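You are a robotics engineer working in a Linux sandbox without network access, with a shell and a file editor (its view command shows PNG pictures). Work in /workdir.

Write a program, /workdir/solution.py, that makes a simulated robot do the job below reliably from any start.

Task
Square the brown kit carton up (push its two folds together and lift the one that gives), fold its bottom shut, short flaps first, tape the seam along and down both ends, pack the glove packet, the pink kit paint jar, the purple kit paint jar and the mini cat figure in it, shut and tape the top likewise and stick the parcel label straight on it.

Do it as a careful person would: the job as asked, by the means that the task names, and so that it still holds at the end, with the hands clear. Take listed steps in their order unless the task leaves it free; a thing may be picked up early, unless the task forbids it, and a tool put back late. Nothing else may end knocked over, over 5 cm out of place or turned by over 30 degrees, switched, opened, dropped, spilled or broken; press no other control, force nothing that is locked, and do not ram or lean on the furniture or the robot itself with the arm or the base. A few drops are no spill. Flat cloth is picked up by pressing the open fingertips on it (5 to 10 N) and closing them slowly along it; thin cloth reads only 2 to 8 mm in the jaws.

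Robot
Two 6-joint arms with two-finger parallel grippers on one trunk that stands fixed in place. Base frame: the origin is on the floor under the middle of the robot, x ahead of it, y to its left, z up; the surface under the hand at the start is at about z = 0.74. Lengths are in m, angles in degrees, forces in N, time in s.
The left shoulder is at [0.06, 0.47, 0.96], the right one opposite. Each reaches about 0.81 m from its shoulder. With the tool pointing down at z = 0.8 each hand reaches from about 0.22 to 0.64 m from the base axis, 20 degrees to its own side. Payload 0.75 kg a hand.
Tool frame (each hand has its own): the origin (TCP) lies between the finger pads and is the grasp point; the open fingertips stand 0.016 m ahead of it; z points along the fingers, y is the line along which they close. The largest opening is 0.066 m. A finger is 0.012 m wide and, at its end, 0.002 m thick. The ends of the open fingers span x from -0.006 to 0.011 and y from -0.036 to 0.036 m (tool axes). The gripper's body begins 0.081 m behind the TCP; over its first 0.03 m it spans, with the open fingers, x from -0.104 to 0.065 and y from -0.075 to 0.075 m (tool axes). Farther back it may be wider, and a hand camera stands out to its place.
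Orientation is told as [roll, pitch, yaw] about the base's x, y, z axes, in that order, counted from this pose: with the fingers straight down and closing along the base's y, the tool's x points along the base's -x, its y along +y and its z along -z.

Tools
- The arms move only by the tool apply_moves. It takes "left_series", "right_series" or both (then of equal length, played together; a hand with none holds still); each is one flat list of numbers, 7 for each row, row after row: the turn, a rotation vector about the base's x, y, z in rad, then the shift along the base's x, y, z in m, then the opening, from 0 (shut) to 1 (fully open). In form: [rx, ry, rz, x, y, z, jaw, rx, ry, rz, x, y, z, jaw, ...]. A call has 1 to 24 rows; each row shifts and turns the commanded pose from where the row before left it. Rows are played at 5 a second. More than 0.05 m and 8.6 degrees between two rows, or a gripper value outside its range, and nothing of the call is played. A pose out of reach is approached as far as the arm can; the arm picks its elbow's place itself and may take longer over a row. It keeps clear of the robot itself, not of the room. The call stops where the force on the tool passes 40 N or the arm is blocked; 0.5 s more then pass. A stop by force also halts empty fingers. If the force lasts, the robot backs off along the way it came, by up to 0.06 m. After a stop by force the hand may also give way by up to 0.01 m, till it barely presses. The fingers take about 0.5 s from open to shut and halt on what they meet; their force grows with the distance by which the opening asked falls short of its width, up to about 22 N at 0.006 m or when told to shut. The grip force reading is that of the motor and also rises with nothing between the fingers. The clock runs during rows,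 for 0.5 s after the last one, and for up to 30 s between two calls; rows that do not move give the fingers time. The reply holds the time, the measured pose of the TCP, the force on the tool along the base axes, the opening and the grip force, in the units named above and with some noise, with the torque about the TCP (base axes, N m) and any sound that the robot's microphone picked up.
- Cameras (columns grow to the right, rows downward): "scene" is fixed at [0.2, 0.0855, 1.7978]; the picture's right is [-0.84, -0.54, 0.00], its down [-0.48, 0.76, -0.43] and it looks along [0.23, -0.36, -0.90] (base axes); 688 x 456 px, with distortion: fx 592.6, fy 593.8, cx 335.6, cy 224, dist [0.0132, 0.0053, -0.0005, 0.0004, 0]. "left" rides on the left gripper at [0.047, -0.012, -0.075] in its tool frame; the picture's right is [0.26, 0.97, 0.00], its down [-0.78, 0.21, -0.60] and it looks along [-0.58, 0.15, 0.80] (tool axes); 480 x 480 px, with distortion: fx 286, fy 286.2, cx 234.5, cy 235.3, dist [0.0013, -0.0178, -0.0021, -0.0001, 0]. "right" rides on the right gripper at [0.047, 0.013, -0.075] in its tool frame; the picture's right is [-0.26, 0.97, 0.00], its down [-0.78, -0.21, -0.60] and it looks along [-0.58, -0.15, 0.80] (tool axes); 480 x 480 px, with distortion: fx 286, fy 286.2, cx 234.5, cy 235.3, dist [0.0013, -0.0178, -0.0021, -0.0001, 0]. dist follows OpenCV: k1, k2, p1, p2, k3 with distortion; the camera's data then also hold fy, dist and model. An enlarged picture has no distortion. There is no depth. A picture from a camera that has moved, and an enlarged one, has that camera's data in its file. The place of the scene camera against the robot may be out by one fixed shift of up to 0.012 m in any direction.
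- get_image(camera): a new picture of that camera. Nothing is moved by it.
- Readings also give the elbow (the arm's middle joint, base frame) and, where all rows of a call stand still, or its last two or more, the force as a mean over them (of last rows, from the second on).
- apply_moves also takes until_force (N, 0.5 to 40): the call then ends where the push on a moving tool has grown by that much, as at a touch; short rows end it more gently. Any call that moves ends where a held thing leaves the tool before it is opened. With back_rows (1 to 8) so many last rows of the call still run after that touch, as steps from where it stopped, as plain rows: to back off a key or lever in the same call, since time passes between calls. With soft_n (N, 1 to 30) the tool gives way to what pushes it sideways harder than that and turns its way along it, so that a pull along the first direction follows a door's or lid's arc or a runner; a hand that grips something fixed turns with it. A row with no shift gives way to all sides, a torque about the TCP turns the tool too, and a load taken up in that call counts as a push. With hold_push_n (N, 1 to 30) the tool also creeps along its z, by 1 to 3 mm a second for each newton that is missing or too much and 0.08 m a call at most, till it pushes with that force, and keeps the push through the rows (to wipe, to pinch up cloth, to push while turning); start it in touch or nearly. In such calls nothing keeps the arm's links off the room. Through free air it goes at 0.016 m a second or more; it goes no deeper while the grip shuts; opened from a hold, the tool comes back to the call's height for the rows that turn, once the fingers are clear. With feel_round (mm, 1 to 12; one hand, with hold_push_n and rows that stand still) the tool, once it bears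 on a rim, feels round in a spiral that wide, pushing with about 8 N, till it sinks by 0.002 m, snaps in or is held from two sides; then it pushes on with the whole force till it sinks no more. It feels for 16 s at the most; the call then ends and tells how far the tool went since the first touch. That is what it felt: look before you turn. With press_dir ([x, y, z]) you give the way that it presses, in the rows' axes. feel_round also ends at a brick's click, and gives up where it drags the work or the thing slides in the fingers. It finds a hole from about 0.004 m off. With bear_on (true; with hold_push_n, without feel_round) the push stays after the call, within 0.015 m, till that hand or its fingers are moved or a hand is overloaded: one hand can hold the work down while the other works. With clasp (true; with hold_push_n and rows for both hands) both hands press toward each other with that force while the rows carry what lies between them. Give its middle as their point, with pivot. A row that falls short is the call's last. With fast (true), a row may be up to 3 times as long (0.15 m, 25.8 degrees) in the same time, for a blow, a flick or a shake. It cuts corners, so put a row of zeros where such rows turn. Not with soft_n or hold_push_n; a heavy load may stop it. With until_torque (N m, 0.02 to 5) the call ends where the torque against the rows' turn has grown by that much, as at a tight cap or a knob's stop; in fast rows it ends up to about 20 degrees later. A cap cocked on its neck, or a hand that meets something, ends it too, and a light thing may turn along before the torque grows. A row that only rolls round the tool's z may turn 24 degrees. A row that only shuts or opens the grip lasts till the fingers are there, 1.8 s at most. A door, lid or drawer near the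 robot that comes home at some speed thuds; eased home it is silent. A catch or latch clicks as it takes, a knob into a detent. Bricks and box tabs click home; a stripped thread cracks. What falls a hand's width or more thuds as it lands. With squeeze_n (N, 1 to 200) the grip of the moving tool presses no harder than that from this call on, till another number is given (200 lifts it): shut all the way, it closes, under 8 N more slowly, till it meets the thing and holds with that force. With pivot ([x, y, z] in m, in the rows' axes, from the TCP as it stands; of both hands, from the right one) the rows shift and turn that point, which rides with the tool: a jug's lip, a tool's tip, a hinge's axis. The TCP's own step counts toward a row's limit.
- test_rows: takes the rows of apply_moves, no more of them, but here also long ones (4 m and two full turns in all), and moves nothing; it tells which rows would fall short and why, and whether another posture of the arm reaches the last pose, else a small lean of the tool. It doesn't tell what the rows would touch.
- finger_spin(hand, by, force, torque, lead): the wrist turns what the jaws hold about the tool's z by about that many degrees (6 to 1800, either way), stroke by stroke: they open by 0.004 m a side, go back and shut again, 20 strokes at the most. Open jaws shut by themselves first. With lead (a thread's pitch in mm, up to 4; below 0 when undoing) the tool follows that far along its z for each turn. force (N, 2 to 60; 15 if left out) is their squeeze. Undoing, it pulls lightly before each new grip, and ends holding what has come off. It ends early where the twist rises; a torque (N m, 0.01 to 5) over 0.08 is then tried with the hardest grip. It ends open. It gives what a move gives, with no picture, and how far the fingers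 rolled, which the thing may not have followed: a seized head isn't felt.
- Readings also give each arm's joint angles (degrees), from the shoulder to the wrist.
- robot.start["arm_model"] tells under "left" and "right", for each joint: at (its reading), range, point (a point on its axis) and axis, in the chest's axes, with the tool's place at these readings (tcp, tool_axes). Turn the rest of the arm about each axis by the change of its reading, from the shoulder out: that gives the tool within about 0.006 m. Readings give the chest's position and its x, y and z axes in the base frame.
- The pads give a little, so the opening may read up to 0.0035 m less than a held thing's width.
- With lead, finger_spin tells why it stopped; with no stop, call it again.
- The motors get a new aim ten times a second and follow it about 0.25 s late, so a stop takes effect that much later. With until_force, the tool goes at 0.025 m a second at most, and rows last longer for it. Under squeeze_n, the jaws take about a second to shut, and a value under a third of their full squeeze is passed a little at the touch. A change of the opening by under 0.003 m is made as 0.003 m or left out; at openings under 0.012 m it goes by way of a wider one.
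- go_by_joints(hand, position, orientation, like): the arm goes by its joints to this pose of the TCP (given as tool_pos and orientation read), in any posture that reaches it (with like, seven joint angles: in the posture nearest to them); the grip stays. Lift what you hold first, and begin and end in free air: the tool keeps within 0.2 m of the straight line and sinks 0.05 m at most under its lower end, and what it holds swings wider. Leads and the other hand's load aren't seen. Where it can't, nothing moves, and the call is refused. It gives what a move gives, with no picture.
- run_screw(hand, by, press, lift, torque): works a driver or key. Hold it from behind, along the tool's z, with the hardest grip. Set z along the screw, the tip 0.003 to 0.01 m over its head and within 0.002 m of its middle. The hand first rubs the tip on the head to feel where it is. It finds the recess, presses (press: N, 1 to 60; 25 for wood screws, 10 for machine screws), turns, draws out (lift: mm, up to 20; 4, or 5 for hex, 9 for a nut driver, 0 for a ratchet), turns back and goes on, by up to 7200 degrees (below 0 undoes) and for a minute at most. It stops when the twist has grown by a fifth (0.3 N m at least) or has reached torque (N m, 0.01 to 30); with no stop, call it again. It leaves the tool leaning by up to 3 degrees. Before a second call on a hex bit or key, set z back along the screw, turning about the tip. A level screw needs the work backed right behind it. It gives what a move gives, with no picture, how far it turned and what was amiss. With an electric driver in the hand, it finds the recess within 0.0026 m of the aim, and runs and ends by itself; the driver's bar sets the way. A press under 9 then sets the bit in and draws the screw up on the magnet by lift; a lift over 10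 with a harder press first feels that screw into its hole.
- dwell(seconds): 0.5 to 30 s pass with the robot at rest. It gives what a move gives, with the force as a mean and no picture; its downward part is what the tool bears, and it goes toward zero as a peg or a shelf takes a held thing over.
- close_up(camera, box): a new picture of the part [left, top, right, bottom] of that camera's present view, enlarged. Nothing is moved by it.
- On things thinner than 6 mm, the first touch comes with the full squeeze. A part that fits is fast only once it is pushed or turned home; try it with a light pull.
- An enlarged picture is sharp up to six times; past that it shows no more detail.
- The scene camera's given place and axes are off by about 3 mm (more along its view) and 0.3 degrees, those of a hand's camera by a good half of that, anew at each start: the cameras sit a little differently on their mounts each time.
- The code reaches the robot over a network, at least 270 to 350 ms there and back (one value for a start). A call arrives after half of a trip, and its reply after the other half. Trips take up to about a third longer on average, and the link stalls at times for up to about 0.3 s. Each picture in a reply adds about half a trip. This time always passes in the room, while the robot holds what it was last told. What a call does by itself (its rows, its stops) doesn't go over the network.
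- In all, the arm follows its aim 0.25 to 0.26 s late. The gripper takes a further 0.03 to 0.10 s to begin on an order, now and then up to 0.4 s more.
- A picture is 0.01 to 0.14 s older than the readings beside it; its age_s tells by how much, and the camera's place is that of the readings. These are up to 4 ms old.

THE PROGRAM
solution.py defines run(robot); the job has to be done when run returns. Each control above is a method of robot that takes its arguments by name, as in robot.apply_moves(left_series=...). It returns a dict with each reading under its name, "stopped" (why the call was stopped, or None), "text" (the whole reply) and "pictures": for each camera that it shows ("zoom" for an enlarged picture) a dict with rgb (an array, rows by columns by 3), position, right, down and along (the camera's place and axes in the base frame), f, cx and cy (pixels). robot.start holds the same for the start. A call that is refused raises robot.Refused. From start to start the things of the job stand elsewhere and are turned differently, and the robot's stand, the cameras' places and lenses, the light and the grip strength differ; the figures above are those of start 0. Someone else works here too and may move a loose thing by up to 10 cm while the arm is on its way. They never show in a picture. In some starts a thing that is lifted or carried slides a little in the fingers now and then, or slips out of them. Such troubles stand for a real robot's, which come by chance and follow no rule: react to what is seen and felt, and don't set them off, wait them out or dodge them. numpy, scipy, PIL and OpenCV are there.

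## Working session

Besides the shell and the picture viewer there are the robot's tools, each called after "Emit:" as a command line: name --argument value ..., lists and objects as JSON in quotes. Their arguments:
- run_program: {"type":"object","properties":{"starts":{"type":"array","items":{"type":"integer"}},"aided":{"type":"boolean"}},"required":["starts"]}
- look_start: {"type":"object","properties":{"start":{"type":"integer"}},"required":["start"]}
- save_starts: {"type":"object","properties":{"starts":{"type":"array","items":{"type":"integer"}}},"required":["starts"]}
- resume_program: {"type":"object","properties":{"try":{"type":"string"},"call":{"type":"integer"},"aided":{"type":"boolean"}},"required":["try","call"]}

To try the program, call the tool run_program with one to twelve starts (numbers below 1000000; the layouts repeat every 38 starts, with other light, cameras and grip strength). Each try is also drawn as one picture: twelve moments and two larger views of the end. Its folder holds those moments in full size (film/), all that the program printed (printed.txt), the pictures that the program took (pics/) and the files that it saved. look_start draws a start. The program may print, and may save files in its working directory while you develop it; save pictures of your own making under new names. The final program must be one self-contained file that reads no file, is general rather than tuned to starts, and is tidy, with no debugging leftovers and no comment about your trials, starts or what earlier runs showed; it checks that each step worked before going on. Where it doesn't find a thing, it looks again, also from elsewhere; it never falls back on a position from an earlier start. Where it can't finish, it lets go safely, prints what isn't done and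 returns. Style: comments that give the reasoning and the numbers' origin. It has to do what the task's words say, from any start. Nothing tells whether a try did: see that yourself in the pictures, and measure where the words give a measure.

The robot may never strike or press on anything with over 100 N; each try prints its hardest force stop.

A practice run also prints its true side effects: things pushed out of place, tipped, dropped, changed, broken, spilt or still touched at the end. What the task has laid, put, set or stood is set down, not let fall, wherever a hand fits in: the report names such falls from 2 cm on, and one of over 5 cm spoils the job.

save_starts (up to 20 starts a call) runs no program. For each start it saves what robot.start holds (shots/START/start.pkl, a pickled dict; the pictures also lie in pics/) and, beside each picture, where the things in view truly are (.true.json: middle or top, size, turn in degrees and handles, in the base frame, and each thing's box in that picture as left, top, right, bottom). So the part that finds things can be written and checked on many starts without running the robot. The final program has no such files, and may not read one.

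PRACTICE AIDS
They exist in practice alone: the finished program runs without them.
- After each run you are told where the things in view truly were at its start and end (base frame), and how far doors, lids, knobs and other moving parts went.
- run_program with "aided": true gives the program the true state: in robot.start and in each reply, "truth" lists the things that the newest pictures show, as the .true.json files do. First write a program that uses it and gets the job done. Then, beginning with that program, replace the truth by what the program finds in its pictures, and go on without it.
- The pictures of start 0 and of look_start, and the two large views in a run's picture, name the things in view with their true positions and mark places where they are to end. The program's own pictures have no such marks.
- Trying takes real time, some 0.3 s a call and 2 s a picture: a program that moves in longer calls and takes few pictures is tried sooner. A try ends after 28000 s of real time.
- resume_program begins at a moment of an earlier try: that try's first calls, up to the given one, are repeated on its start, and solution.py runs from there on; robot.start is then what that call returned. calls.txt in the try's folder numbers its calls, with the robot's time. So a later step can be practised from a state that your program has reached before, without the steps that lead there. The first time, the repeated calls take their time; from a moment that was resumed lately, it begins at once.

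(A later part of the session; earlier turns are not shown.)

```bash
cd /workdir; cat > dev/mv.sh <<'E'
# f run_start from to [width]
f () { awk -v a=$2 -v b=$3 '$1>=a && $1<=b' runs/$1/moves.txt | sed -E 's/^([0-9]+) [a-z_>]*>([a-z_]+>[a-z_]+) /\1 \2 /; s/, /,/g' | cut -c1-${4:-130}; }
E
. dev/mv.sh; for s in 10 19 22 26 27 33 3 30; do n=$(grep shut_top runs/116_start$s/cks.txt | cut -d' ' -f2); echo == $s; f 116_start$s $n $((n+17)) | grep trace | head -7 | cut -d' ' -f1,3-; done
```

```text
== 10
782 L[0,0,0]w2.3 R[-1,-1,-2]w0.0 [364,-121,844] h127.0 sk-2.2 n92 f90 l-58 r-59
783 L[0,0,-1]w2.3 R[-1,0,0]w0.0 [364,-121,844] h127.0 sk-2.2 n92 f90 l-58 r-46
784 L[1,0,-1]w2.3 R[-1,-1,-1]w0.0 [364,-122,844] h127.2 sk-2.2 n92 f90 l-58 r-33
785 L[3,2,-1]w2.3 R[-1,-1,-3]w0.0 [367,-119,847] h127.5 tilt3 sk-2.2 n92 f90 l-55 r-23
786 L[6,4,-1]w2.3 R[-1,0,-3]w0.0 [368,-120,848] h127.8 tilt3 sk-2.2 n92 f90 l-54 r-8
787 L[4,3,-1]w2.3 R[-1,-2,-1]w0.0 [364,-123,844] h127.8 sk-2.2 n92 f90 l-57 r12
788 L[3,2,0]w2.3 R[-1,-2,-1]w0.0 [364,-123,844] h127.8 sk-2.2 n92 f90 l-57 r25
== 19
822 L[0,0,0]w2.4 R[0,0,-2]w0.0 [366,-118,844] h126.3 sk-2.6 n92 f90 l-61 r-57
823 L[0,0,0]w2.4 R[0,1,1]w0.0 [366,-118,844] h126.3 sk-2.6 n92 f90 l-61 r-47
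824 L[0,0,0]w2.4 R[-2,1,0]w0.0 [366,-117,844] h126.4 sk-2.6 n92 f90 l-61 r-35
825 L[2,2,0]w2.4 R[-1,0,-3]w0.0 [369,-116,847] h126.7 tilt3 sk-2.6 n92 f90 l-59 r-27
826 L[5,4,-1]w2.4 R[-1,-1,-4]w0.0 [370,-115,848] h126.9 tilt3 sk-2.6 n92 f90 l-58 r-12
827 L[4,3,-1]w2.4 R[0,0,-2]w0.0 [366,-119,844] h126.7 sk-2.6 n92 f90 l-61 r11
828 L[3,2,0]w2.4 R[0,0,-2]w0.0 [366,-119,844] h126.7 sk-2.6 n92 f90 l-61 r22
== 22
772 L[0,0,0]w2.4 R[0,1,-2]w0.0 [362,-112,844] h125.1 sk-2.6 n88 f90 l-62 r-58
773 L[0,0,1]w2.4 R[0,2,1]w0.0 [362,-112,844] h125.1 sk-2.6 n88 f90 l-62 r-46
774 L[0,0,1]w2.4 R[-1,1,0]w0.0 [363,-111,845] h125.1 sk-2.6 n88 f90 l-61 r-37
775 L[3,3,1]w2.4 R[-2,1,-5]w0.0 [366,-110,847] h125.4 tilt3 sk-2.6 n88 f90 l-60 r-27
776 L[6,5,1]w2.4 R[-2,0,-5]w0.0 [366,-110,847] h125.4 tilt3 sk-2.6 n88 f90 l-59 r-11
777 L[6,4,1]w2.6 R[-1,0,-3]w0.0 [362,-113,844] h125.4 sk-2.6 n88 f90 l-63 r11
778 L[5,3,1]w2.4 R[-1,1,-1]w0.0 [362,-113,844] h125.4 sk-2.6 n88 f90 l-63 r23
== 26
711 L[2,-3,0]w2.4 R[0,-1,0]w0.0 [364,-122,844] h127.4 sk-2.2 n95 f90 l-57 r-60
712 L[1,-3,-1]w2.4 R[0,1,2]w0.0 [363,-121,844] h127.9 sk-2.2 n95 f90 l-58 r-47
713 L[2,-3,-1]w2.4 R[-1,1,2]w0.0 [364,-120,845] h128.0 sk-2.2 n95 f90 l-57 r-38
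714 L[5,0,-1]w2.4 R[-2,-1,-2]w0.0 [367,-118,847] h128.2 tilt3 sk-2.2 n95 f90 l-55 r-27
715 L[8,2,-1]w2.4 R[-1,0,-1]w0.0 [369,-118,849] h128.6 tilt4 sk-2.2 n95 f90 l-54 r-12
716 L[7,0,0]w2.4 R[0,-1,0]w0.0 [363,-122,844] h128.4 sk-2.2 n95 f90 l-57 r13
717 L[5,-1,0]w2.4 R[0,-1,1]w0.0 [363,-122,844] h128.4 sk-2.2 n95 f90 l-57 r25
== 27
846 L[0,0,0]w2.3 R[1,-2,-3]w0.0 [364,-109,844] h124.5 sk-2.6 n91 f90 l-56 r-59
847 L[0,0,0]w2.3 R[1,-1,1]w0.0 [364,-109,844] h124.5 sk-2.6 n91 f90 l-56 r-48
848 L[2,1,1]w2.4 R[2,-1,2]w0.0 [367,-108,846] h124.8 sk-2.6 n91 f90 l-55 r-38
849 L[5,4,1]w2.3 R[0,-1,-1]w0.0 [368,-107,847] h125.0 tilt2 sk-2.6 n91 f90 l-53 r-28
850 L[8,5,1]w2.3 R[0,-1,-2]w0.0 [368,-108,846] h124.8 tilt2 sk-2.6 n91 f90 l-54 r-10
851 L[7,4,1]w2.3 R[1,-3,0]w0.0 [365,-110,844] h125.1 sk-2.6 n91 f90 l-55 r9
852 L[6,4,1]w2.3 R[2,-3,1]w0.0 [365,-110,844] h125.0 sk-2.6 n91 f90 l-55 r22
== 33
807 L[1,-1,1]w2.4 R[-1,-1,-1]w0.0 [368,-114,844] h125.7 sk-2.6 n93 f94 l-59 r-59
808 L[1,-1,0]w2.4 R[-1,1,0]w0.0 [367,-114,844] h125.8 sk-2.6 n93 f94 l-60 r-49
809 L[1,-1,-1]w2.4 R[-1,0,-1]w0.0 [367,-113,844] h126.1 sk-2.6 n93 f94 l-60 r-37
810 L[3,1,-2]w2.4 R[-2,-1,-3]w0.0 [370,-112,846] h126.3 tilt2 sk-2.6 n93 f94 l-58 r-27
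811 L[6,3,-2]w2.4 R[-1,0,-3]w0.0 [370,-112,847] h126.3 tilt2 sk-2.6 n93 f94 l-57 r-10
812 L[6,3,-2]w2.4 R[-1,0,-1]w0.0 [367,-113,844] h126.1 sk-2.6 n93 f94 l-59 r8
813 L[6,3,-3]w2.4 R[0,0,-2]w0.0 [367,-114,844] h126.1 sk-2.6 n93 f94 l-59 r21
== 3
752 L[0,0,-1]w2.3 R[1,0,0]w0.0 [352,-119,844] h128.2 sk-2.6 n96 f93 l-57 r-59
753 L[0,0,-1]w2.3 R[1,0,2]w0.0 [352,-120,844] h128.2 sk-2.6 n96 f93 l-56 r-47
754 L[0,0,-1]w2.3 R[0,-1,2]w0.0 [352,-120,844] h128.3 sk-2.6 n96 f93 l-56 r-35
755 L[4,1,-2]w2.3 R[0,-1,0]w0.0 [356,-118,848] h128.5 tilt3 sk-2.6 n96 f93 l-53 r-25
756 L[6,2,-2]w2.3 R[1,0,1]w0.0 [355,-119,847] h128.8 tilt3 sk-2.6 n96 f93 l-53 r-6
757 L[4,1,-2]w2.3 R[1,-1,3]w0.0 [351,-121,844] h128.8 sk-2.6 n96 f93 l-56 r13
758 L[4,0,-2]w2.3 R[3,0,4]w0.0 [351,-121,844] h128.8 sk-2.6 n96 f93 l-56 r26
== 30
856 L[0,0,0]w2.3 R[1,-1,0]w0.0 [348,-115,844] h126.2 sk-2.5 n94 f90 l-56 r-57
857 L[0,-1,1]w2.3 R[0,0,0]w0.0 [348,-115,844] h126.2 sk-2.5 n94 f90 l-56 r-44
858 L[2,1,2]w2.3 R[-1,-1,0]w0.0 [350,-114,845] h126.3 sk-2.5 n94 f90 l-55 r-33
859 L[5,2,2]w2.3 R[-1,-1,-2]w0.0 [351,-114,846] h126.6 tilt2 sk-2.5 n94 f90 l-54 r-17
860 L[6,2,2]w2.3 R[-2,0,-1]w0.0 [350,-115,845] h126.8 sk-2.5 n94 f90 l-55 r-0
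861 L[6,2,2]w2.3 R[-1,-1,0]w0.0 [349,-116,844] h126.9 sk-2.5 n94 f90 l-56 r14
862 L[6,2,2]w2.3 R[-1,-1,1]w0.0 [349,-116,844] h126.9 sk-2.5 n94 f90 l-56 r25
```

```bash
cd /workdir; cat src/e_eyes.py src/f_sight.py
```

```text
# ---------------------------------------------------------------- finding things

PACKET, PINK, PURPLE, CAT = 'glove packet', 'pink jar', 'purple jar', 'cat figure'
FEEDER, GUN, LEAFLET = 'label feeder', 'tape gun', 'leaflet'
SIZES = {PACKET: (0.09, 0.048, 0.026), PINK: (0.048, 0.048, 0.05), PURPLE: (0.048, 0.048, 0.05), CAT: (0.048, 0.031, 0.077),
         FEEDER: (0.12, 0.145, 0.077), GUN: (0.31, 0.13, 0.06), LEAFLET: (0.1, 0.43, 0.29)}
# Where these boxes lie in their things' frames, if not at the origin. The leaflet leans back.
MIDDLES = {FEEDER: pose((0, 0.014, -0.0375)), GUN: pose((-0.035, -0.009, 0)), LEAFLET: pose((0.087, 0, 0.125), rot(Y, 15))}
JAR = [(1, ring(0, 0.0158, 0.025)), (-0.8, ring(0.0162, 0.022, 0.025))]
# For each thing: the height of its frame, the turns to try, and its pattern, measured in close-ups.
# The feeder's frame is that of the label, which juts out toward -y. The gun's is its roll's,
# and the leaflet's is in the middle of its foot.
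LOOKS = {
    PINK: (0.025, [0], [('pink', *patch) for patch in JAR]),
    PURPLE: (0.025, [0], [('purple', *patch) for patch in JAR]),
    PACKET: (0.013, range(0, 360, 10), [('blue', 0.8, border(-0.045, 0.045, 0, 0.024, 0.013, -0.004, 0.002)),
                                        ('blue', -0.6, border(-0.045, 0.045, -0.024, 0, 0.013, -0.004, 0.002)),
                                        ('light', 0.5, border(-0.045, 0.045, -0.024, 0, 0.013, -0.004, 0.002)),
                                        ('light', -0.5, border(-0.045, 0.045, -0.024, 0, 0.013, 0.004, 0.002))]),
    FEEDER: (0.075, range(0, 360, 6), [('light', 1, border(-0.038, 0.038, -0.057, 0.057, 0, -0.005, 0.0025)),
                                       ('light', -0.7, border(-0.038, 0.038, -0.057, 0.057, 0, 0.005, 0.0025)),
                                       ('light', -0.3, rectangle(-0.055, 0.055, 0.06, 0.08, 0, 0.005))]),
    GUN: (0.029, range(0, 360, 5), [('red', 0.4, ring(0.026, 0.037, 0.025, 0.003)), ('orange', 0.3, ring(0.039, 0.05, 0.025, 0.003)),
                                    ('red', 0.4, rectangle(-0.185, -0.07, -0.034, -0.015, 0)),
                                    ('red', -0.2, rectangle(-0.185, -0.07, -0.054, -0.036, 0)),
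                                    ('red', -0.2, rectangle(-0.185, -0.07, -0.013, 0.005, 0))]),
    LEAFLET: (0, range(-20, 21, 2), [('white', 1, rectangle(0.002, 0.014, -0.21, 0.21, 0.003, 0.006)),
                                     ('white', -1, rectangle(-0.014, -0.002, -0.21, 0.21, 0, 0.006))])}
# The cat is as grey as the table and shows only by its shape, here in mm: head, body, muzzle,
# ears, arms and legs.
CAT_PARTS = np.array([[(0, 1.5, 19), (17.5, 14.7, 12.5)], [(0, 2.5, -9), (13.5, 12.5, 18.5)], [(0, -11, 14), (6, 5, 5)]]
                     + [[(sign * x, 1.5, z), half] for sign in (-1, 1) for x, z, half in (
                         (12.5, 34, (6, 3, 9)), (18.5, -10.5, (6, 5, 10)), (8, -27, (5, 9, 11.5)))]) / 1000
# The scores from which a match is believed, about midway between true and false ones.
SURE = {PINK: 0.5, PURPLE: 0.5, PACKET: 0.33, FEEDER: 0.4, GUN: 0.33, CAT: 0.28, LEAFLET: 0.2}
# Each hand looks from these places (x, y, height) at these spots on the table, with its wrist
# rolled by so much. They differ in all the joints, so that each joint's error shows.
SURVEY = {'left': [((0.27, 0.27, 1.10), (0.42, 0.28), 0), ((0.36, 0.27, 1.09), (0.54, 0.14), 60),
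                   ((0.45, 0.17, 1.04), (0.47, -0.12), 60), ((0.42, 0.07, 1.08), (0.52, -0.12), 120),
                   ((0.30, 0.03, 1.02), (0.42, -0.22), -120), ((0.26, 0.12, 1.08), (0.42, -0.04), 0)],
          'right': [((0.30, -0.52, 1.09), (0.47, -0.60), 0), ((0.44, -0.46, 1.06), (0.46, -0.62), 120),
                    ((0.47, -0.42, 1.05), (0.45, -0.20), 60), ((0.42, -0.14, 1.07), (0.52, 0.0), -120),
                    ((0.29, -0.12, 1.05), (0.45, -0.25), 120), ((0.27, -0.33, 1.10), (0.44, -0.22), 0)]}


def box_points(size):
    x, y, z = np.asarray(size) / 2
    return solid((-z, -x, x, -y, y), (z, -x, x, -y, y), 0.012)


def standing(x, y, z, yaw):
    return pose((x, y, z), rot(Z, yaw))


class Eyes(Body):
    def __init__(self, robot):
        super().__init__(robot)
        self.box = None
        self.places = {}  # the frames of the loose things on the table
        self.confirmed = self.front = self.left_edge = None
        self.overhead = View(robot.start['pictures']['scene'])
        self.overhead_fix = np.eye(4)
        self.mounts = {side: inv(arm.read_pose) @ camera_pose(robot.start['pictures'][side])
                       for side, arm in self.arms.items()}
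        self.mount_fix = dict.fromkeys(HANDS, np.eye(4))
        self.homes = {side: self.choose_home(side) for side in HANDS}

    def choose_home(self, side):
        """Where the scene camera looks over an arm, that arm waits turned outward."""
        work = np.array(list(product(np.arange(0.26, 0.6, 0.05), np.arange(-0.28, 0.06, 0.05), (TABLE, 0.98))))
        sight = cKDTree(np.linspace(work, self.overhead.T[:3, 3], 50).reshape(-1, 3))

        def clear(T):
            return min(sight.query(at(T, hand_points(side, OPENING)))[0].min(),
                       sight.query(link_points(side, ik(side, T)))[0].min() - LINK_RADIUS, 0.025)

        turns = (0, 25, 50, 75, 100) if side == 'left' else (0, -25, -50, -75)
        return max((turned(HOME[side], Z, turn, SHOULDER[side]) for turn in turns), key=clear)

    def things(self, without=()):
        return [(frame @ MIDDLES.get(name, np.eye(4)), SIZES[name]) for name, frame in self.places.items() if name not in without]

    def around(self, without=()):
        """The things on the table and the carton as boxes, less the named things and flaps."""
        return self.things(without) + (self.box.parts(without) if self.box else [])

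    def aim_camera(self, side, eye, target, roll):
        """The tool's pose for a look at the target, which is kept above the fingers in the picture."""
        along = unit(np.subtract(target, eye))
        outward = unit((np.asarray(eye) - SHOULDER[side]) * vec(1, 1, 0))
        right = unit(np.cross(rot(along, roll) @ (outward + Z), along))
        axes = rot(right, -16) @ np.column_stack([right, np.cross(along, right), along])
        return pose(eye, axes) @ inv(self.mounts[side])

    def view(self, picture, side=None):
        """A picture with its camera's corrected pose, and with the robot masked out."""
        view = View(picture)
        if side:
            q = ik(side, view.given @ inv(self.mounts[side]))
            view.side, view.q = side, self.arms[side].q if q is None else q
        self.place_camera(view)
        for arm in self.arms.values():
            if arm.side == side:
                for finger in finger_points(arm.width):
                    view.hide(at(arm.true_pose(view.q), finger), 8)
            else:
                view.hide_balls(at(arm.tcp, hand_points(arm.side, arm.width)[::3]), 0.016)
                view.hide_balls(np.vstack([link_points(arm.side, arm.q + arm.zero), SHOULDER[arm.side] - 0.06 * Z]), 0.055)
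        view.balance()
        return view

    def place_camera(self, view):
        side = view.side
        view.T = (self.arms[side].true_pose(view.q) @ self.mounts[side] @ self.mount_fix[side] if side
                  else self.overhead_fix @ view.given)

    def look(self, camera):
        return self.view(self.call('get_image', camera=camera)['pictures'][camera], camera if camera in HANDS else None)

    def look_down(self, middle, radius):
        """An enlarged part of the scene camera's picture."""
        half = self.overhead.K[0, 0] * radius / norm(middle - self.overhead.T[:3, 3]) * vec(1.3, 1)
        corners = np.clip(self.overhead.pixels(middle) + [-half, half], 0, np.subtract(self.overhead.free.shape[::-1], 1))
        return self.view(self.call('close_up', camera='scene', box=corners.astype(int).ravel().tolist())['pictures']['zoom'])

    def go_home(self, *sides):
        for side in sides:
            if norm(self.arms[side].goal - self.homes[side]) > 0.001:
                self.travel(side, self.homes[side], self.around())
            if self.arms[side].lost:
                self.jump(side, self.arms[side].aim)

    def look_round(self, side, stations):
        """Views from those of these stations that the hand has room for."""
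        views = []
        for eye, target, roll in stations:
            T = self.aim_camera(side, eye, (*target, TABLE), roll)
            if self.rate(side, [[T]], self.around(), OPENING)[0] > 0.012:
                self.travel(side, T, self.around(), OPENING)
                views.append(self.look(side))
        self.go_home(side)
        return views

    def look_everywhere(self):
        views = [self.look('scene'), self.look_down(vec(0.45, -0.23, TABLE), 0.25), self.look_down(vec(0.45, 0.17, 0.77), 0.22)]
        return views + [view for side in HANDS for view in self.look_round(side, SURVEY[side])]

    def find_edges(self, views):
        """The table's front and left edges: where the plan of it gets darker along its whole length."""
        light, points = plan(views, 'light', TABLE), grid(TABLE)
        xs, ys = points[:, 0, 0], points[0, :, 1]
        rise = np.median((np.roll(light, -1, 0) - np.roll(light, 1, 0))[:, (ys > -0.7) & (ys < 0.3)], 1)
        fall = np.median((np.roll(light, 1, 1) - np.roll(light, -1, 1))[(xs > 0.35) & (xs < 0.7)], 0)
        self.front = xs[np.argmax(rise * (xs > 0.16) * (xs < 0.33))]
        self.left_edge = ys[np.argmax(fall * (ys > 0.3) * (ys < 0.56))]

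    def match(self, name, views, near=vec(0.45, 0, 0), radius=1.0, decoys=()):
        """The score and the frame of a thing's best match within that distance from a point."""
        points = grid(TABLE + 0.03)
        away = lambda point: np.linalg.norm((points - point)[..., :2], axis=-1)
        x, y = points[..., 0], points[..., 1]
        allowed = (away(near) < radius) & (x > self.front + 0.02) & (y < self.left_edge - 0.015)
        allowed &= x > 0.58 if name == LEAFLET else x < 0.7
        for decoy in decoys:
            allowed &= away(decoy) > 0.03
        if name != CAT:
            height, yaws, pattern = LOOKS[name]
            score = lambda T: likeness(views, pattern, T)[0]
            frame = refine(score, search(views, pattern, TABLE + height, yaws, allowed), 3 * (len(yaws) > 1))
            return score(frame), frame
        # Drawing the cat is slow, so it is only tried where something grey stands up from the table.
        for T, size in self.around([CAT]):
            allowed &= (np.abs(at(inv(T), points)) - np.divide(size, 2))[..., :2].max(-1) > 0.008
        relief = (np.prod([plan(views, 'relief', TABLE + z) for z in (0.03, 0.045, 0.06)], 0) ** (1 / 3) + 1e-6) * allowed
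        peaks = np.argwhere((relief == ndimage.maximum_filter(relief, 9)) & allowed)
        spots = [(points[i, j], relief[i, j] / relief.max()) for i, j in peaks] if radius > 0.03 else [(near, 1)]
        matches = [(0, pose(near))]
        for spot, share in sorted(spots, key=lambda spot: -spot[1])[:4]:
            score, frame = match_figure(views, CAT_PARTS, vec(*spot[:2], TABLE + SIZES[CAT][2] / 2), range(0, 360, 15), 0.02)
            matches.append((score * (1 + share) / 2, frame))
        return max(matches, key=lambda match: match[0])

    def survey(self):
        """Finds everything, and with it the errors of the arms and cameras."""
        for side in HANDS + HANDS:  # one hand may be in the other's way at first
            if norm(self.arms[side].goal[:3, 3] - self.homes[side][:3, 3]) > 0.001:
                self.jump(side, ik(side, self.homes[side]))
        for _ in range(3):
            views = self.look_everywhere()
            # Only the scene camera is well placed as yet, so its wide picture counts four times.
            flat = search(views[:1] * 3 + views, FLAT, TABLE, range(-150, -29, 5), grid(0)[..., 0] < 0.66)
            if self.calibrate(views[1:], flat):
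                break
        else:
            raise Trouble('the flat carton is not to be seen')
        self.place_camera(views[0])
        self.find_edges(views)
        for name in (LEAFLET, FEEDER, GUN, PINK, PURPLE, PACKET, CAT):
            score, self.places[name] = self.match(name, views)
            if score < SURE[name]:
                self.find_again(name)

    def look_closer(self, name, near):
        side = min(HANDS, key=lambda side: norm(near - SHOULDER[side]))
        back = unit((SHOULDER[side] - near) * vec(1, 1, 0))
        far = max(0.07, norm(near - SHOULDER[side]) - 0.58)
        eyes = [(near + out * rot(Z, aside) @ back, aside) for out in (far, far + 0.09) for aside in (-45, 45)]
        views = [self.look_down(near, 0.15)] + self.look_round(side, [((*eye[:2], 1.05), near[:2], roll) for eye, roll in eyes])
        return self.match(name, views, near, 0.14)

    def find_again(self, name):
        """Looks for a thing from several sides near its last place, and then all over the table."""
        self.go_home(*HANDS)
        matches, views = [self.look_closer(name, self.places[name][:3, 3])], []
        while matches[-1][0] < SURE[name] and len(matches) < 4:
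            views = views or self.look_everywhere()
            guess = self.match(name, views, decoys=[frame[:3, 3] for _, frame in matches])[1]
            matches.append(self.look_closer(name, guess[:3, 3]))
        score, self.places[name] = max(matches, key=lambda match: match[0])
        if score < 0.6 * SURE[name]:
            raise Trouble(f'the {name} is not to be seen')

    def check_place(self, side, name):
        """Looks at a thing from the hand just over it, or else from the scene camera. Gives the move
        from its supposed place to its true one, or None if the way to it has to be planned anew."""
        old = self.places[name]
        view, radius = (self.look(side), 0.02) if side else (self.look_down(old[:3, 3], 0.17), 0.11)
        score, frame = self.match(name, [view], old[:3, 3], radius)
        if score >= SURE[name]:
            self.places[name] = slid(old, (*(frame - old)[:2, 3], wrap(heading(frame[:3, 0]) - heading(old[:3, 0]), 180)))
        elif old is not self.confirmed:
            self.find_again(name)
            if norm((self.places[name] - old)[:2, 3]) < 0.01:  # it is there, but shows badly from above
                self.confirmed = self.places[name]
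            return None
        return self.places[name] @ inv(old) if norm((self.places[name] - old)[:2, 3]) < 0.025 else None

    def calibrate(self, views, first):
        """Fits the errors of the arms and cameras, so that all views agree on the flat carton's
        edges. The spreads are those that the robot's description gives, in degrees and mm."""
        arm_spread = [0.7, 0.4, 0.4, 2.5, 1.5, 2.5] + [3] * 3 + [0.15] * 3 + [1.5] * 3 + [0.2] * 3
        spread = vec(30, 30, 10, *[8] * 3, *[0.3] * 3, *arm_spread * 2)
        edges, self.box = flat_edges(), Tube(first)

        def adopt(p):
            self.box.frame = slid(first, p[:3] * (0.001, 0.001, 1))
            self.overhead_fix = nudge(p[3:9], self.overhead.given[:3, 3])
            for (side, arm), (zero, base, mount) in zip(self.arms.items(), p[9:].reshape(2, 3, 6)):
                arm.zero, arm.base, self.mount_fix[side] = zero, nudge(base, SHOULDER[side]), nudge(mount)
            for view in views:
                self.place_camera(view)

        def misses(p):
            adopt(p)
            points = at(self.box.frame, edges[:, 0])
            return [((view.pixels(points[found]) - pixels[found]) * normals[found]).sum(1)
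                    for view, (found, pixels, normals) in zip(views, steps)]

        def costs(p):
            # Edges that were mistaken for others weigh little; neighbours share their errors.
            miss, scale = np.concatenate(misses(p)), reach / 5
            return np.r_[np.sign(miss) * scale * np.sqrt(np.log1p((miss / scale) ** 2)) / 2, p / spread]

        p = np.zeros(len(spread))
        images = [tint(view, 'brown') * np.exp(np.minimum(view.colours[..., 0], 0)) for view in views]
        for reach in (40, 25, 12, 5, 3):
            adopt(p)
            steps = [find_steps(view, image, at(self.box.frame, edges), reach, 0.15) for view, image in zip(views, images)]
            p = least_squares(costs, p, x_scale=spread, max_nfev=6).x
        good = [(view.side, (np.abs(miss) < 1).sum()) for view, miss in zip(views, misses(p))]
        return all(sum(count for other, count in good if other == side) > 100 for side in HANDS)


# ---------------------------------------------------------------- seeing the carton
# The carton's model is fitted to the scene camera's picture: coarsely by the brown area that
# it covers, and finely by the steps in colour along those of its edges that are in sight.

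CORNERS = np.array(list(product((-0.5, 0.5), repeat=3)))
# Points along the twelve edges of a box, in shares of its size.
RIMS = np.array([[np.roll((share, *ends), axis) for share in np.linspace(-0.5, 0.5, 13)]
                 for axis in range(3) for ends in product((-0.5, 0.5), repeat=2)])


def varied(box, p):
    """The carton slid by p[:3], and with p[3:] added to its angles."""
    if isinstance(box, Tube):  # the upper wall, which shows best, stays where it is
        angle = float(np.clip(box.angle + p[3], 2, 135))
        return Tube(slid(box.frame, p) @ pose(X * WIDTH * (cos(box.angle) - cos(angle))), angle)
    other = Box(slid(box.frame, p), box.skew + p[3])
    for name, more in zip(SIDES, p[4:]):
        # An upright short flap may be seen edge on, and must not be fitted to other edges.
        limits = (-90, 90) if name in LONG else (-12, 12) if abs(box.flaps[name]) < 15 else (-90, 110)
        other.flaps[name] = float(np.clip(box.flaps[name] + more, *limits))
    return other


class Sight:
    """A picture made ready for that. plain marks where nothing but the carton can be brown."""

    def __init__(self, view, plain):
        self.view = view
        brown = tint(view, 'brown')
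        # Glare on the tape, the print and what is packed leave holes in the brown; deep shade tells nothing.
        whole = ndimage.binary_fill_holes(ndimage.binary_closing(brown * plain > 0.4, iterations=4))
        cover = (brown - 0.5) * view.free
        cover *= np.where(cover > 0, 0.25 + 0.75 * plain, (1 - 0.8 * whole) * np.clip((view.light + 1.4) / 0.7, 0, 1))
        self.cover = cv2.resize(cover, None, fx=0.25, fy=0.25, interpolation=cv2.INTER_AREA)
        self.whole = self.cover[self.cover > 0.2].sum() + 100
        slopes = np.gradient(cv2.GaussianBlur(view.colours * vec(1, 1.5, 1.5), (0, 0), 0.7), axis=(0, 1))
        step = np.square(slopes).sum((0, -1)) * np.exp(np.minimum(view.light, 0))  # the dark is grainier
        self.steps = np.float32((step / (step + 0.04 ** 2) - 0.25) * cv2.erode(view.free, np.ones((7, 7))))

    def area(self, parts):
        mask = np.zeros(self.cover.shape, np.uint8)
        for T, size in parts:
            hull = cv2.convexHull(np.round(4 * self.view.pixels(at(T, CORNERS * size)) - 6).astype(np.int32))
            cv2.fillConvexPoly(mask, hull, 1, shift=4)
        return (self.cover * mask).sum() / self.whole

    def lines(self, parts):
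        """The pieces of the boards' edges that no board hides, as pairs of pixels."""
        points = np.vstack([at(T, RIMS[np.repeat(size, 4) > 0.01] * size) for T, size in parts])
        seen = np.ones(points.shape[:2], bool)
        for T, size in parts:
            start, way = (points - T[:3, 3]) @ T[:3, :3], (self.view.T[:3, 3] - points) @ T[:3, :3] + 1e-9
            half = (np.asarray(size) / 2 - 0.0003) * np.sign(way)
            seen &= np.maximum(((-half - start) / way).max(-1), 0) > ((half - start) / way).min(-1)
        change = np.diff(np.pad(seen, ((0, 0), (1, 1))).astype(int))
        pixels = self.view.pixels(points)
        return np.stack([pixels[change[:, :-1] > 0], pixels[change[:, 1:] < 0]], 1)

    def edges(self, parts):
        # The lines are drawn, so that edges that fall together count only once.
        mask = cv2.polylines(np.zeros(self.steps.shape, np.uint8), list(np.round(16 * self.lines(parts)).astype(np.int32)), False, 255, 2, cv2.LINE_AA, 4)
        return cv2.multiply(self.steps, mask, dtype=cv2.CV_32F).sum() / 255 / self.view.scale / 3

    def score(self, box):
        parts = box.parts()
        return 2 * self.area(parts) + self.edges(parts)

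    def believes(self, box):
        """True fits show at least 0.6 for the edges, or 1 when the carton stands."""
        return self.area(box.parts()) > 0.2 and self.edges(box.parts()) > (0.45 if isinstance(box, Tube) else 0.7)

    def fit(self, guesses, swings):
        """The best carton near any of these guesses; swings gives the angles to try for some flaps.
        A short flap that is folded hardly shows against the inside, and is left as it is."""
        free = [1] * 4 + [name in swings or abs(angle) < 15 or name in LONG and angle < 85 for name, angle in getattr(guesses[0], 'flaps', {}).items()]
        steps, spread = vec(0.003, 0.003, 1.5, 2, 4, 4, 4, 4)[:len(free)][np.flatnonzero(free)], np.eye(len(free))[np.flatnonzero(free)]
        best = lambda boxes: max(boxes, key=self.score)
        slide = lambda box, p: varied(box, np.r_[p, np.zeros(len(free) - 3)])
        guesses = guesses + [slide(box, climb(lambda p: self.area(slide(box, p).parts()), (0.024, 0.024, 8), 4)) for box in guesses]
        guesses = [best(slide(box, (x, y, 0)) for x, y in product(np.arange(-0.018, 0.019, 0.006), repeat=2)) for box in guesses]
        box = best([slide(box, climb(lambda p: self.score(slide(box, p)), (0.004, 0.004, 3), 2)) for box in guesses])
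        for scale in (1, 0.4):
            if isinstance(box, Tube):
                box = best(varied(box, (0, 0, 0, more)) for more in range(-30, 31, 2))
            elif max(box.flaps[name] for name in LONG) < 30:  # a short flap that was missed still stands
                for name in SHORT.values():
                    missed = varied(box, [0] * 4 + [(other == name) * -box.flaps[name] for other in SIDES])
                    box = missed if self.score(missed) > self.score(box) + 0.15 else box
            for name, angles in swings.items():
                box = best(varied(box, [0] * 4 + [(other == name) * (angle - box.flaps[name]) for other in SIDES]) for angle in angles)
            box = varied(box, climb(lambda p: self.score(varied(box, p @ spread)), steps * scale, 3) @ spread)
        return box


class Watcher(Eyes):
    def sight(self, view):
        plain = copy(view)
        x, y, _ = view.on_level(np.dstack(np.meshgrid(*map(np.arange, view.free.shape[::-1]))), TABLE).transpose(2, 0, 1)
        plain.free = np.float32((x > self.front + 0.008) & (y < self.left_edge))
        for T, size in self.things():
            plain.hide(at(T, CORNERS * size), 3)
        return Sight(view, plain.free)

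    def find_box(self, **swings):
        """Finds the carton near its supposed place; it looks wider if that fails, and again if it
        has moved far. swings gives the angles at which the flaps that were just folded may stand."""
        self.go_home(*HANDS)
        wider, tube = 0, isinstance(self.box, Tube)
        for _ in range(5):
            middle = at(self.box.frame, (0.15, 0, 0.03) if tube else 0 * X)
            view = self.look_down(middle, (0.27 if tube else 0.22) + 0.1 * wider)
            sight, guesses = self.sight(view), [self.box]
            if tube:
                yaws = heading(self.box.frame[:3, 0]) + np.arange(-75, 76, 5)
                flat = search([view], FLAT, TABLE, yaws, np.linalg.norm(grid(TABLE) - self.box.frame[:3, 3], axis=-1) < 0.35)
                guesses = [Tube(self.box.frame, angle) for angle in (88, 45, 2)] + [Tube(flat)]
            if wider:
                guesses += [varied(guesses[0], (0, 0, turn, 0, 0, 0, 0, 0)) for turn in (-50, -25, 25, 50)]
            box = sight.fit(guesses, swings)
            if not sight.believes(box):
                wider += 1
                continue
            old, self.box, self.overview = self.box, box, view
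            if not wider and norm((box.frame - old.frame)[:3, 3]) < 0.06:
                return
            wider = 0
        raise Trouble('the carton is not to be seen as it should stand')
```

```bash
cd /workdir; cat src/c_vision.py; cat dev/lib.py
```

```text
# ---------------------------------------------------------------- cameras


def nudge(p, about=np.zeros(3)):
    """A small correction: a shift p[:3] in mm and a turn p[3:] in degrees about a point."""
    R = spin(p[3:])
    return pose(p[:3] / 1000 + about - R @ about, R)


def camera_pose(picture):
    axes = np.column_stack([picture[name] for name in ('right', 'down', 'along')])
    return pose(picture['position'], Rotation.from_matrix(axes).as_matrix())


class View:
    """A picture freed of distortion, with the camera's pose as the robot gave it."""

    def __init__(self, picture):
        f = picture['f']
        self.K = np.array([[f, 0, picture['cx']], [0, picture.get('fy', f), picture['cy']], [0, 0, 1]])
        rgb = np.asarray(picture['rgb'], np.float32)
        if picture.get('dist') is not None:
            rgb = cv2.undistort(rgb, self.K, np.array(picture['dist'], float))
        self.rgb = rgb
        self.given = self.T = camera_pose(picture)
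        self.side = self.q = None  # the hand that carries the camera, and its arm's joint angles
        self.free = np.ones(rgb.shape[:2], np.float32)  # 0 where the robot hides the room
        self.colours = self.light = self.scale = None
        self.tints = {}

    def pixels(self, points, T=None):
        local = at(inv(self.T if T is None else T), points)
        return (local[..., :2] / np.maximum(local[..., 2:], 0.005)) * np.diag(self.K)[:2] + self.K[:2, 2]

    def rays(self, pixels):
        xy = (np.asarray(pixels, float) - self.K[:2, 2]) / np.diag(self.K)[:2]
        return np.concatenate([xy, np.ones(xy.shape[:-1] + (1,))], -1) @ self.T[:3, :3].T

    def on_level(self, pixels, z):
        rays = self.rays(pixels)
        return self.T[:3, 3] + rays * ((z - self.T[2, 3]) / rays[..., 2:])

    def hide(self, points, margin=6):
        """Marks the convex hull of these points as hidden."""
        hull = cv2.convexHull(np.clip(self.pixels(points), -3000, 3000).astype(np.int32))
        cv2.fillConvexPoly(self.free, hull, 0)
        cv2.polylines(self.free, [hull], True, 0, 2 * margin)

    def hide_balls(self, points, radius):
        depths = at(inv(self.T), points)[:, 2]
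        for pixel, depth in zip(np.clip(self.pixels(points), -3000, 3000).astype(int).tolist(), depths):
            if depth > radius + 0.01:
                cv2.circle(self.free, pixel, int(self.K[0, 0] * radius / depth) + 1, 0, -1)

    def look_up(self, image, points):
        """The image's values at these points, and how well each is seen, from 0 to 1."""
        pixels = self.pixels(points)
        return sample(image, pixels), sample(self.free, pixels)

    def balance(self):
        """Gives the colours as logarithms, relative to the grey table: brightness, red against
        green and blue against green. That takes out each camera's exposure and colour cast."""
        logs = np.log(cv2.GaussianBlur(self.rgb, (0, 0), 0.7) + 6) @ np.float32([[1 / 3, 1, 0], [1 / 3, -1, -1], [1 / 3, 0, 1]])
        values, seen = self.look_up(logs, grid(TABLE)[24:-24:2, :-48:2])
        values = values[seen > 0.99] if (seen > 0.99).sum() > 50 else logs.reshape(-1, 3)
        grey = values[(np.abs(values[:, 1] - 0.02) < 0.16) & (np.abs(values[:, 2] + 0.06) < 0.16) & (values[:, 0] > 3.9)]
        self.colours = logs - np.median(grey if len(grey) > 20 else values, 0)
        self.light = self.colours[..., 0].copy()
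        self.scale = self.K[0, 0] / max(self.T[2, 3] - TABLE, 0.15) / 1.2  # pixels to a metre, roughly


def grid(z):
    """Points 4 mm apart on a level over the table, as far as the hands reach."""
    x, y = np.meshgrid(np.arange(0.152, 0.82, 0.004), np.arange(-0.84, 0.58, 0.004), indexing='ij')
    return np.stack([x, y, np.full_like(x, z)], -1)


def sample(image, pixels):
    """The image's values at pixels given as a table; 0 beyond its border."""
    pixels = np.asarray(pixels, np.float32)
    return cv2.remap(image, pixels[..., 0], pixels[..., 1], cv2.INTER_LINEAR)


def finger_points(width):
    """The corners of each finger in the tool's frame: a thin triangle, 12 mm wide at its end."""
    return [np.array([[x, sign * (width / 2 + y), z] for z, xs, ys in ((0.016, (-0.006, 0.008), (0, 0.003)),
                                                                       (-0.06, (-0.024, 0.024), (0, 0.022)))
                      for x in xs for y in ys]) for sign in (-1, 1)]


def edge_points(edges, step=0.008):
    """Points along edges (from, to), each with a second point that gives the edge's direction."""
    rows = []
    for a, b in edges:
        a, b = np.asarray(a, float), np.asarray(b, float)
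        count = max(2, int(norm(b - a) / step))
        rows += [(p, p + 0.002 * unit(b - a)) for p in a + np.outer((np.arange(count) + 0.5) / count, b - a)]
    return np.array(rows)


def find_steps(view, image, points, reach, least):
    """Looks across each edge, within reach pixels, for where the image falls most steeply.

    Seen from the camera, an edge runs with its bright side on the left. Gives which points had
    such a step, the pixels where it lies and the edges' normals in the picture."""
    here, ahead = view.pixels(points[:, 0]), view.pixels(points[:, 1])
    along = (ahead - here) / np.maximum(np.linalg.norm(ahead - here, axis=1, keepdims=True), 1e-9)
    normal = np.column_stack([-along[:, 1], along[:, 0]])
    offsets = np.arange(-reach - 2, reach + 2.1, 0.5)
    line = here[:, None] + offsets[None, :, None] * normal[:, None]
    profile = np.mean([sample(image, line + k * along[:, None]) for k in (-1.5, 0, 1.5)], 0)
    profile = ndimage.gaussian_filter1d(profile, 1.5, axis=1)
    free = ndimage.minimum_filter1d(sample(view.free, line), 9, axis=1)[:, 3:-3] > 0.99
    fall = np.where(free, profile[:, :-6] - profile[:, 6:], 0)
    best = np.argmax(fall[:, 1:-1] * (1 - 0.3 * (offsets[4:-4] / reach) ** 2), axis=1) + 1
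    a, b, c = (fall[np.arange(len(best)), best + k] for k in (-1, 0, 1))
    found = (b > least) & (b >= a) & (b >= c) & (a > 0) & (c > 0) & free[:, free.shape[1] // 2]
    offset = offsets[3:-3][best] + 0.25 * (a - c) / np.minimum(a - 2 * b + c, -1e-9)
    return found, here + offset[:, None] * normal, normal


# Hue (the angle of blue against red, both taken against green), its tolerance, and the
# strength from which it counts in full; measured on the things themselves.
HUES = {'brown': (-55, 22, 0.27), 'pink': (28, 14, 0.35), 'purple': (61, 14, 0.35), 'blue': (145, 22, 0.45),
        'red': (-3, 12, 0.6), 'orange': (-56, 18, 0.75)}


def tint(view, name):
    """How much each pixel is of that colour, from 0 to 1."""
    if name not in view.tints:
        light, red, blue = np.moveaxis(view.colours, -1, 0)
        strength = np.hypot(red, blue)
        if name in ('light', 'white'):
            image = np.clip(0.6 + light if name == 'light' else light / 0.25, 0, 1) * np.clip(2 - strength / 0.2, 0, 1)
        elif name == 'relief':  # grey with shading, as opposed to the even table
            slope = np.hypot(*np.gradient(cv2.GaussianBlur(light, (0, 0), view.scale / 2000))) * view.scale / 1000
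            image = cv2.GaussianBlur(np.clip(slope / 0.03 - 0.3, 0, 1) * (strength < 0.16) * view.free, (0, 0), view.scale / 200)
        else:
            hue, tolerance, full = HUES[name]
            off = wrap(np.degrees(np.arctan2(blue, red)) - hue) / tolerance
            image = np.clip((strength / full - 0.2) / 0.8, 0, 1) * np.exp(-off ** 4) * np.clip((light + 1.6) / 0.5, 0, 1)
        view.tints[name] = image.astype(np.float32)
    return view.tints[name]


# A pattern is a list of level patches: (colour, weight, points in the thing's frame).


def rectangle(x0, x1, y0, y1, z, step=0.003):
    xs, ys = (a + (b - a) * (np.arange(n) + 0.5) / n
              for a, b, n in ((a, b, int((b - a) / step) + 1) for a, b in ((x0, x1), (y0, y1))))
    return np.array([(x, y, z) for x in xs for y in ys])


def border(x0, x1, y0, y1, z, width, step=0.003):
    """A band round a rectangle, or within its edge if the width is negative."""
    grow, shrink = max(width, 0), max(-width, 0)
    a0, a1, b0, b1 = x0 - grow, x1 + grow, y0 - grow, y1 + grow
    x0, x1, y0, y1 = x0 + shrink, x1 - shrink, y0 + shrink, y1 - shrink
    return np.vstack([rectangle(*part, z, step) for part in
                      ((a0, x0, b0, b1), (x1, a1, b0, b1), (x0, x1, b0, y0), (x0, x1, y1, b1))])


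def ring(inner, outer, z, step=0.0015):
    points = rectangle(-outer, outer, -outer, outer, z, step)
    radius = np.hypot(points[:, 0], points[:, 1])
    return points[(radius >= inner) & (radius < outer)]


def likeness(views, pattern, T):
    """How well the pictures show the pattern at T, up to about 1, and what share of it they see."""
    total, least = 0, 1
    for colour, weight, points in pattern:
        looks = np.array([view.look_up(tint(view, colour), at(T, points)[None]) for view in views])[:, :, 0]
        seen = looks[:, 1].sum(0)
        total += weight * (looks[:, 0] * looks[:, 1]).sum() / (seen.sum() + 0.02 * len(points))
        least = min(least, np.minimum(seen, 1).mean())
    return total, least


def climb(score, steps, rounds=5):
    """The best offsets near 0 for a score, by trying steps that are halved in each round."""
    p, best = np.zeros(len(steps)), score(np.zeros(len(steps)))
    for step in np.outer(0.5 ** np.arange(rounds), steps):
        for _ in range(8):
            before = best
            for change in np.vstack([np.diag(step), -np.diag(step)]):
                trial = score(p + change)
                if trial > best:
                    p, best = p + change, trial
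            if best == before:
                break
    return p


def slid(T, p):
    """T moved on the table by p[:2] and turned about its own upright axis by p[2]."""
    return pose(T[:3, 3] + vec(p[0], p[1], 0), rot(Z, p[2]) @ T[:3, :3])


def refine(score, T, turn, rounds=5):
    return slid(T, climb(lambda p: score(slid(T, p)), (0.004, 0.004, turn), rounds))


def plan(views, colour, z):
    """That colour's share at each point of the grid, over all the views that see the point."""
    points = grid(z)
    looks = np.array([view.look_up(tint(view, colour), points) for view in views])
    return ((looks[:, 0] * looks[:, 1]).sum(0) / (looks[:, 1].sum(0) + 0.3)).astype(np.float32)


def search(views, pattern, height, yaws, allowed):
    """The pose, among the allowed points of the grid, at which the pattern shows best. Paint
    splashes and prints fall apart here, since the views agree only at a patch's true height."""
    plans = [plan(views, colour, height + points[0, 2]) for colour, _, points in pattern]
    best = -np.inf, None
    for yaw in yaws:
        score = 0
        for shares, (_, weight, points) in zip(plans, pattern):
            cells = np.round((points @ rot(Z, yaw).T)[:, :2] / 0.004).astype(int)
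            half = np.abs(cells).max()
            kernel = np.zeros((2 * half + 1,) * 2, np.float32)
            np.add.at(kernel, tuple((cells + half).T), weight / len(points))
            score = score + cv2.filter2D(shares, -1, kernel, borderType=cv2.BORDER_CONSTANT)
        score = np.where(allowed, score, -9)
        if score.max() > best[0]:
            best = score.max(), pose(grid(height).reshape(-1, 3)[score.argmax()], rot(Z, yaw))
    return best[1]


def draw_figure(balls, points, sight):
    """A white figure made of ellipsoids (middle, half axes), as seen along lines through these
    points: its brightness against the table under light from above, and where it is."""
    local, way = (points[..., None, :] - balls[:, 0]) / balls[:, 1], sight / balls[:, 1]
    a, b, c = (way ** 2).sum(1), (local * way).sum(-1), (local ** 2).sum(-1) - 1
    root = b * b - a * c
    near = np.where(root > 0, (np.sqrt(np.abs(root)) - b) / a, -9)
    first = near.argmax(-1)
    hit = points + near.max(-1)[..., None] * sight
    normal = (hit - balls[first, 0]) / balls[first, 1] ** 2
    foot = (balls[:, 0, 2] - balls[:, 1, 2]).min()
    ground = points + sight * ((foot - points[..., 2:]) / sight[2])
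    shadow = np.exp(-(ground[..., :2] ** 2).sum(-1) / 0.025 ** 2)
    inside = near.max(-1) > -9
    light = 0.2 * normal[..., 2] / np.linalg.norm(normal, axis=-1) + 6 * hit[..., 2] - 0.2  # fitted to close-ups
    return np.where(inside, light, -0.6 * shadow).astype(np.float32), inside


def detail(image):
    return cv2.GaussianBlur(image, (0, 0), 0.7) - cv2.GaussianBlur(image, (0, 0), 2.5)


def match_figure(views, balls, middle, yaws, span=0.016):
    """The pose near that middle at which a drawing of the figure correlates best with the views."""
    step, half = 0.00125, 40
    reach = half + int(span / step)
    x, y = np.mgrid[-reach:reach + 1, -reach:reach + 1] * step
    level = np.stack([x, y, 0 * x], -1)
    core = level[reach - half:reach + half + 1, reach - half:reach + half + 1]
    scores, total = np.zeros((len(yaws), *np.subtract(x.shape, 2 * half))), 0.15
    for view in views:
        sight = view.T[:3, 3] - middle
        light, free = view.look_up(view.light, middle + level)
        if unit(sight)[2] < 0.6 or free[reach - 24:reach + 25, reach - 24:reach + 25].mean() < 0.8:
            continue
        weight = min(view.K[0, 0] / norm(sight) / 1000, 1.5) ** 2
        total += weight
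        light = detail(light)
        for k, yaw in enumerate(yaws):
            drawing, inside = draw_figure(balls, core @ rot(Z, yaw), unit(sight) @ rot(Z, yaw))
            drawing = detail(drawing)
            mask = cv2.dilate(inside.astype(np.float32), np.ones((3, 3)), iterations=4)
            add = lambda image, kernel: cv2.matchTemplate(image * free, kernel * mask, cv2.TM_CCORR)
            floor = 0.0003 * mask.sum()  # the pictures' grain
            scores[k] += weight * add(light, drawing) / np.sqrt((add(light ** 2, 1) + floor) * (add(1, drawing ** 2) + floor))
    k, i, j = np.unravel_index(scores.argmax(), scores.shape)
    return scores.max() / total, pose(middle + level[i + half, j + half], rot(Z, yaws[k]))


import glob as _g
for _f in sorted(_g.glob('/workdir/src/[a-x]_*.py')): exec(compile(open(_f).read(),_f,'exec'))
np.set_printoptions(precision=3,suppress=True,linewidth=170)
exec(open('/workdir/dev/data.py').read())
```

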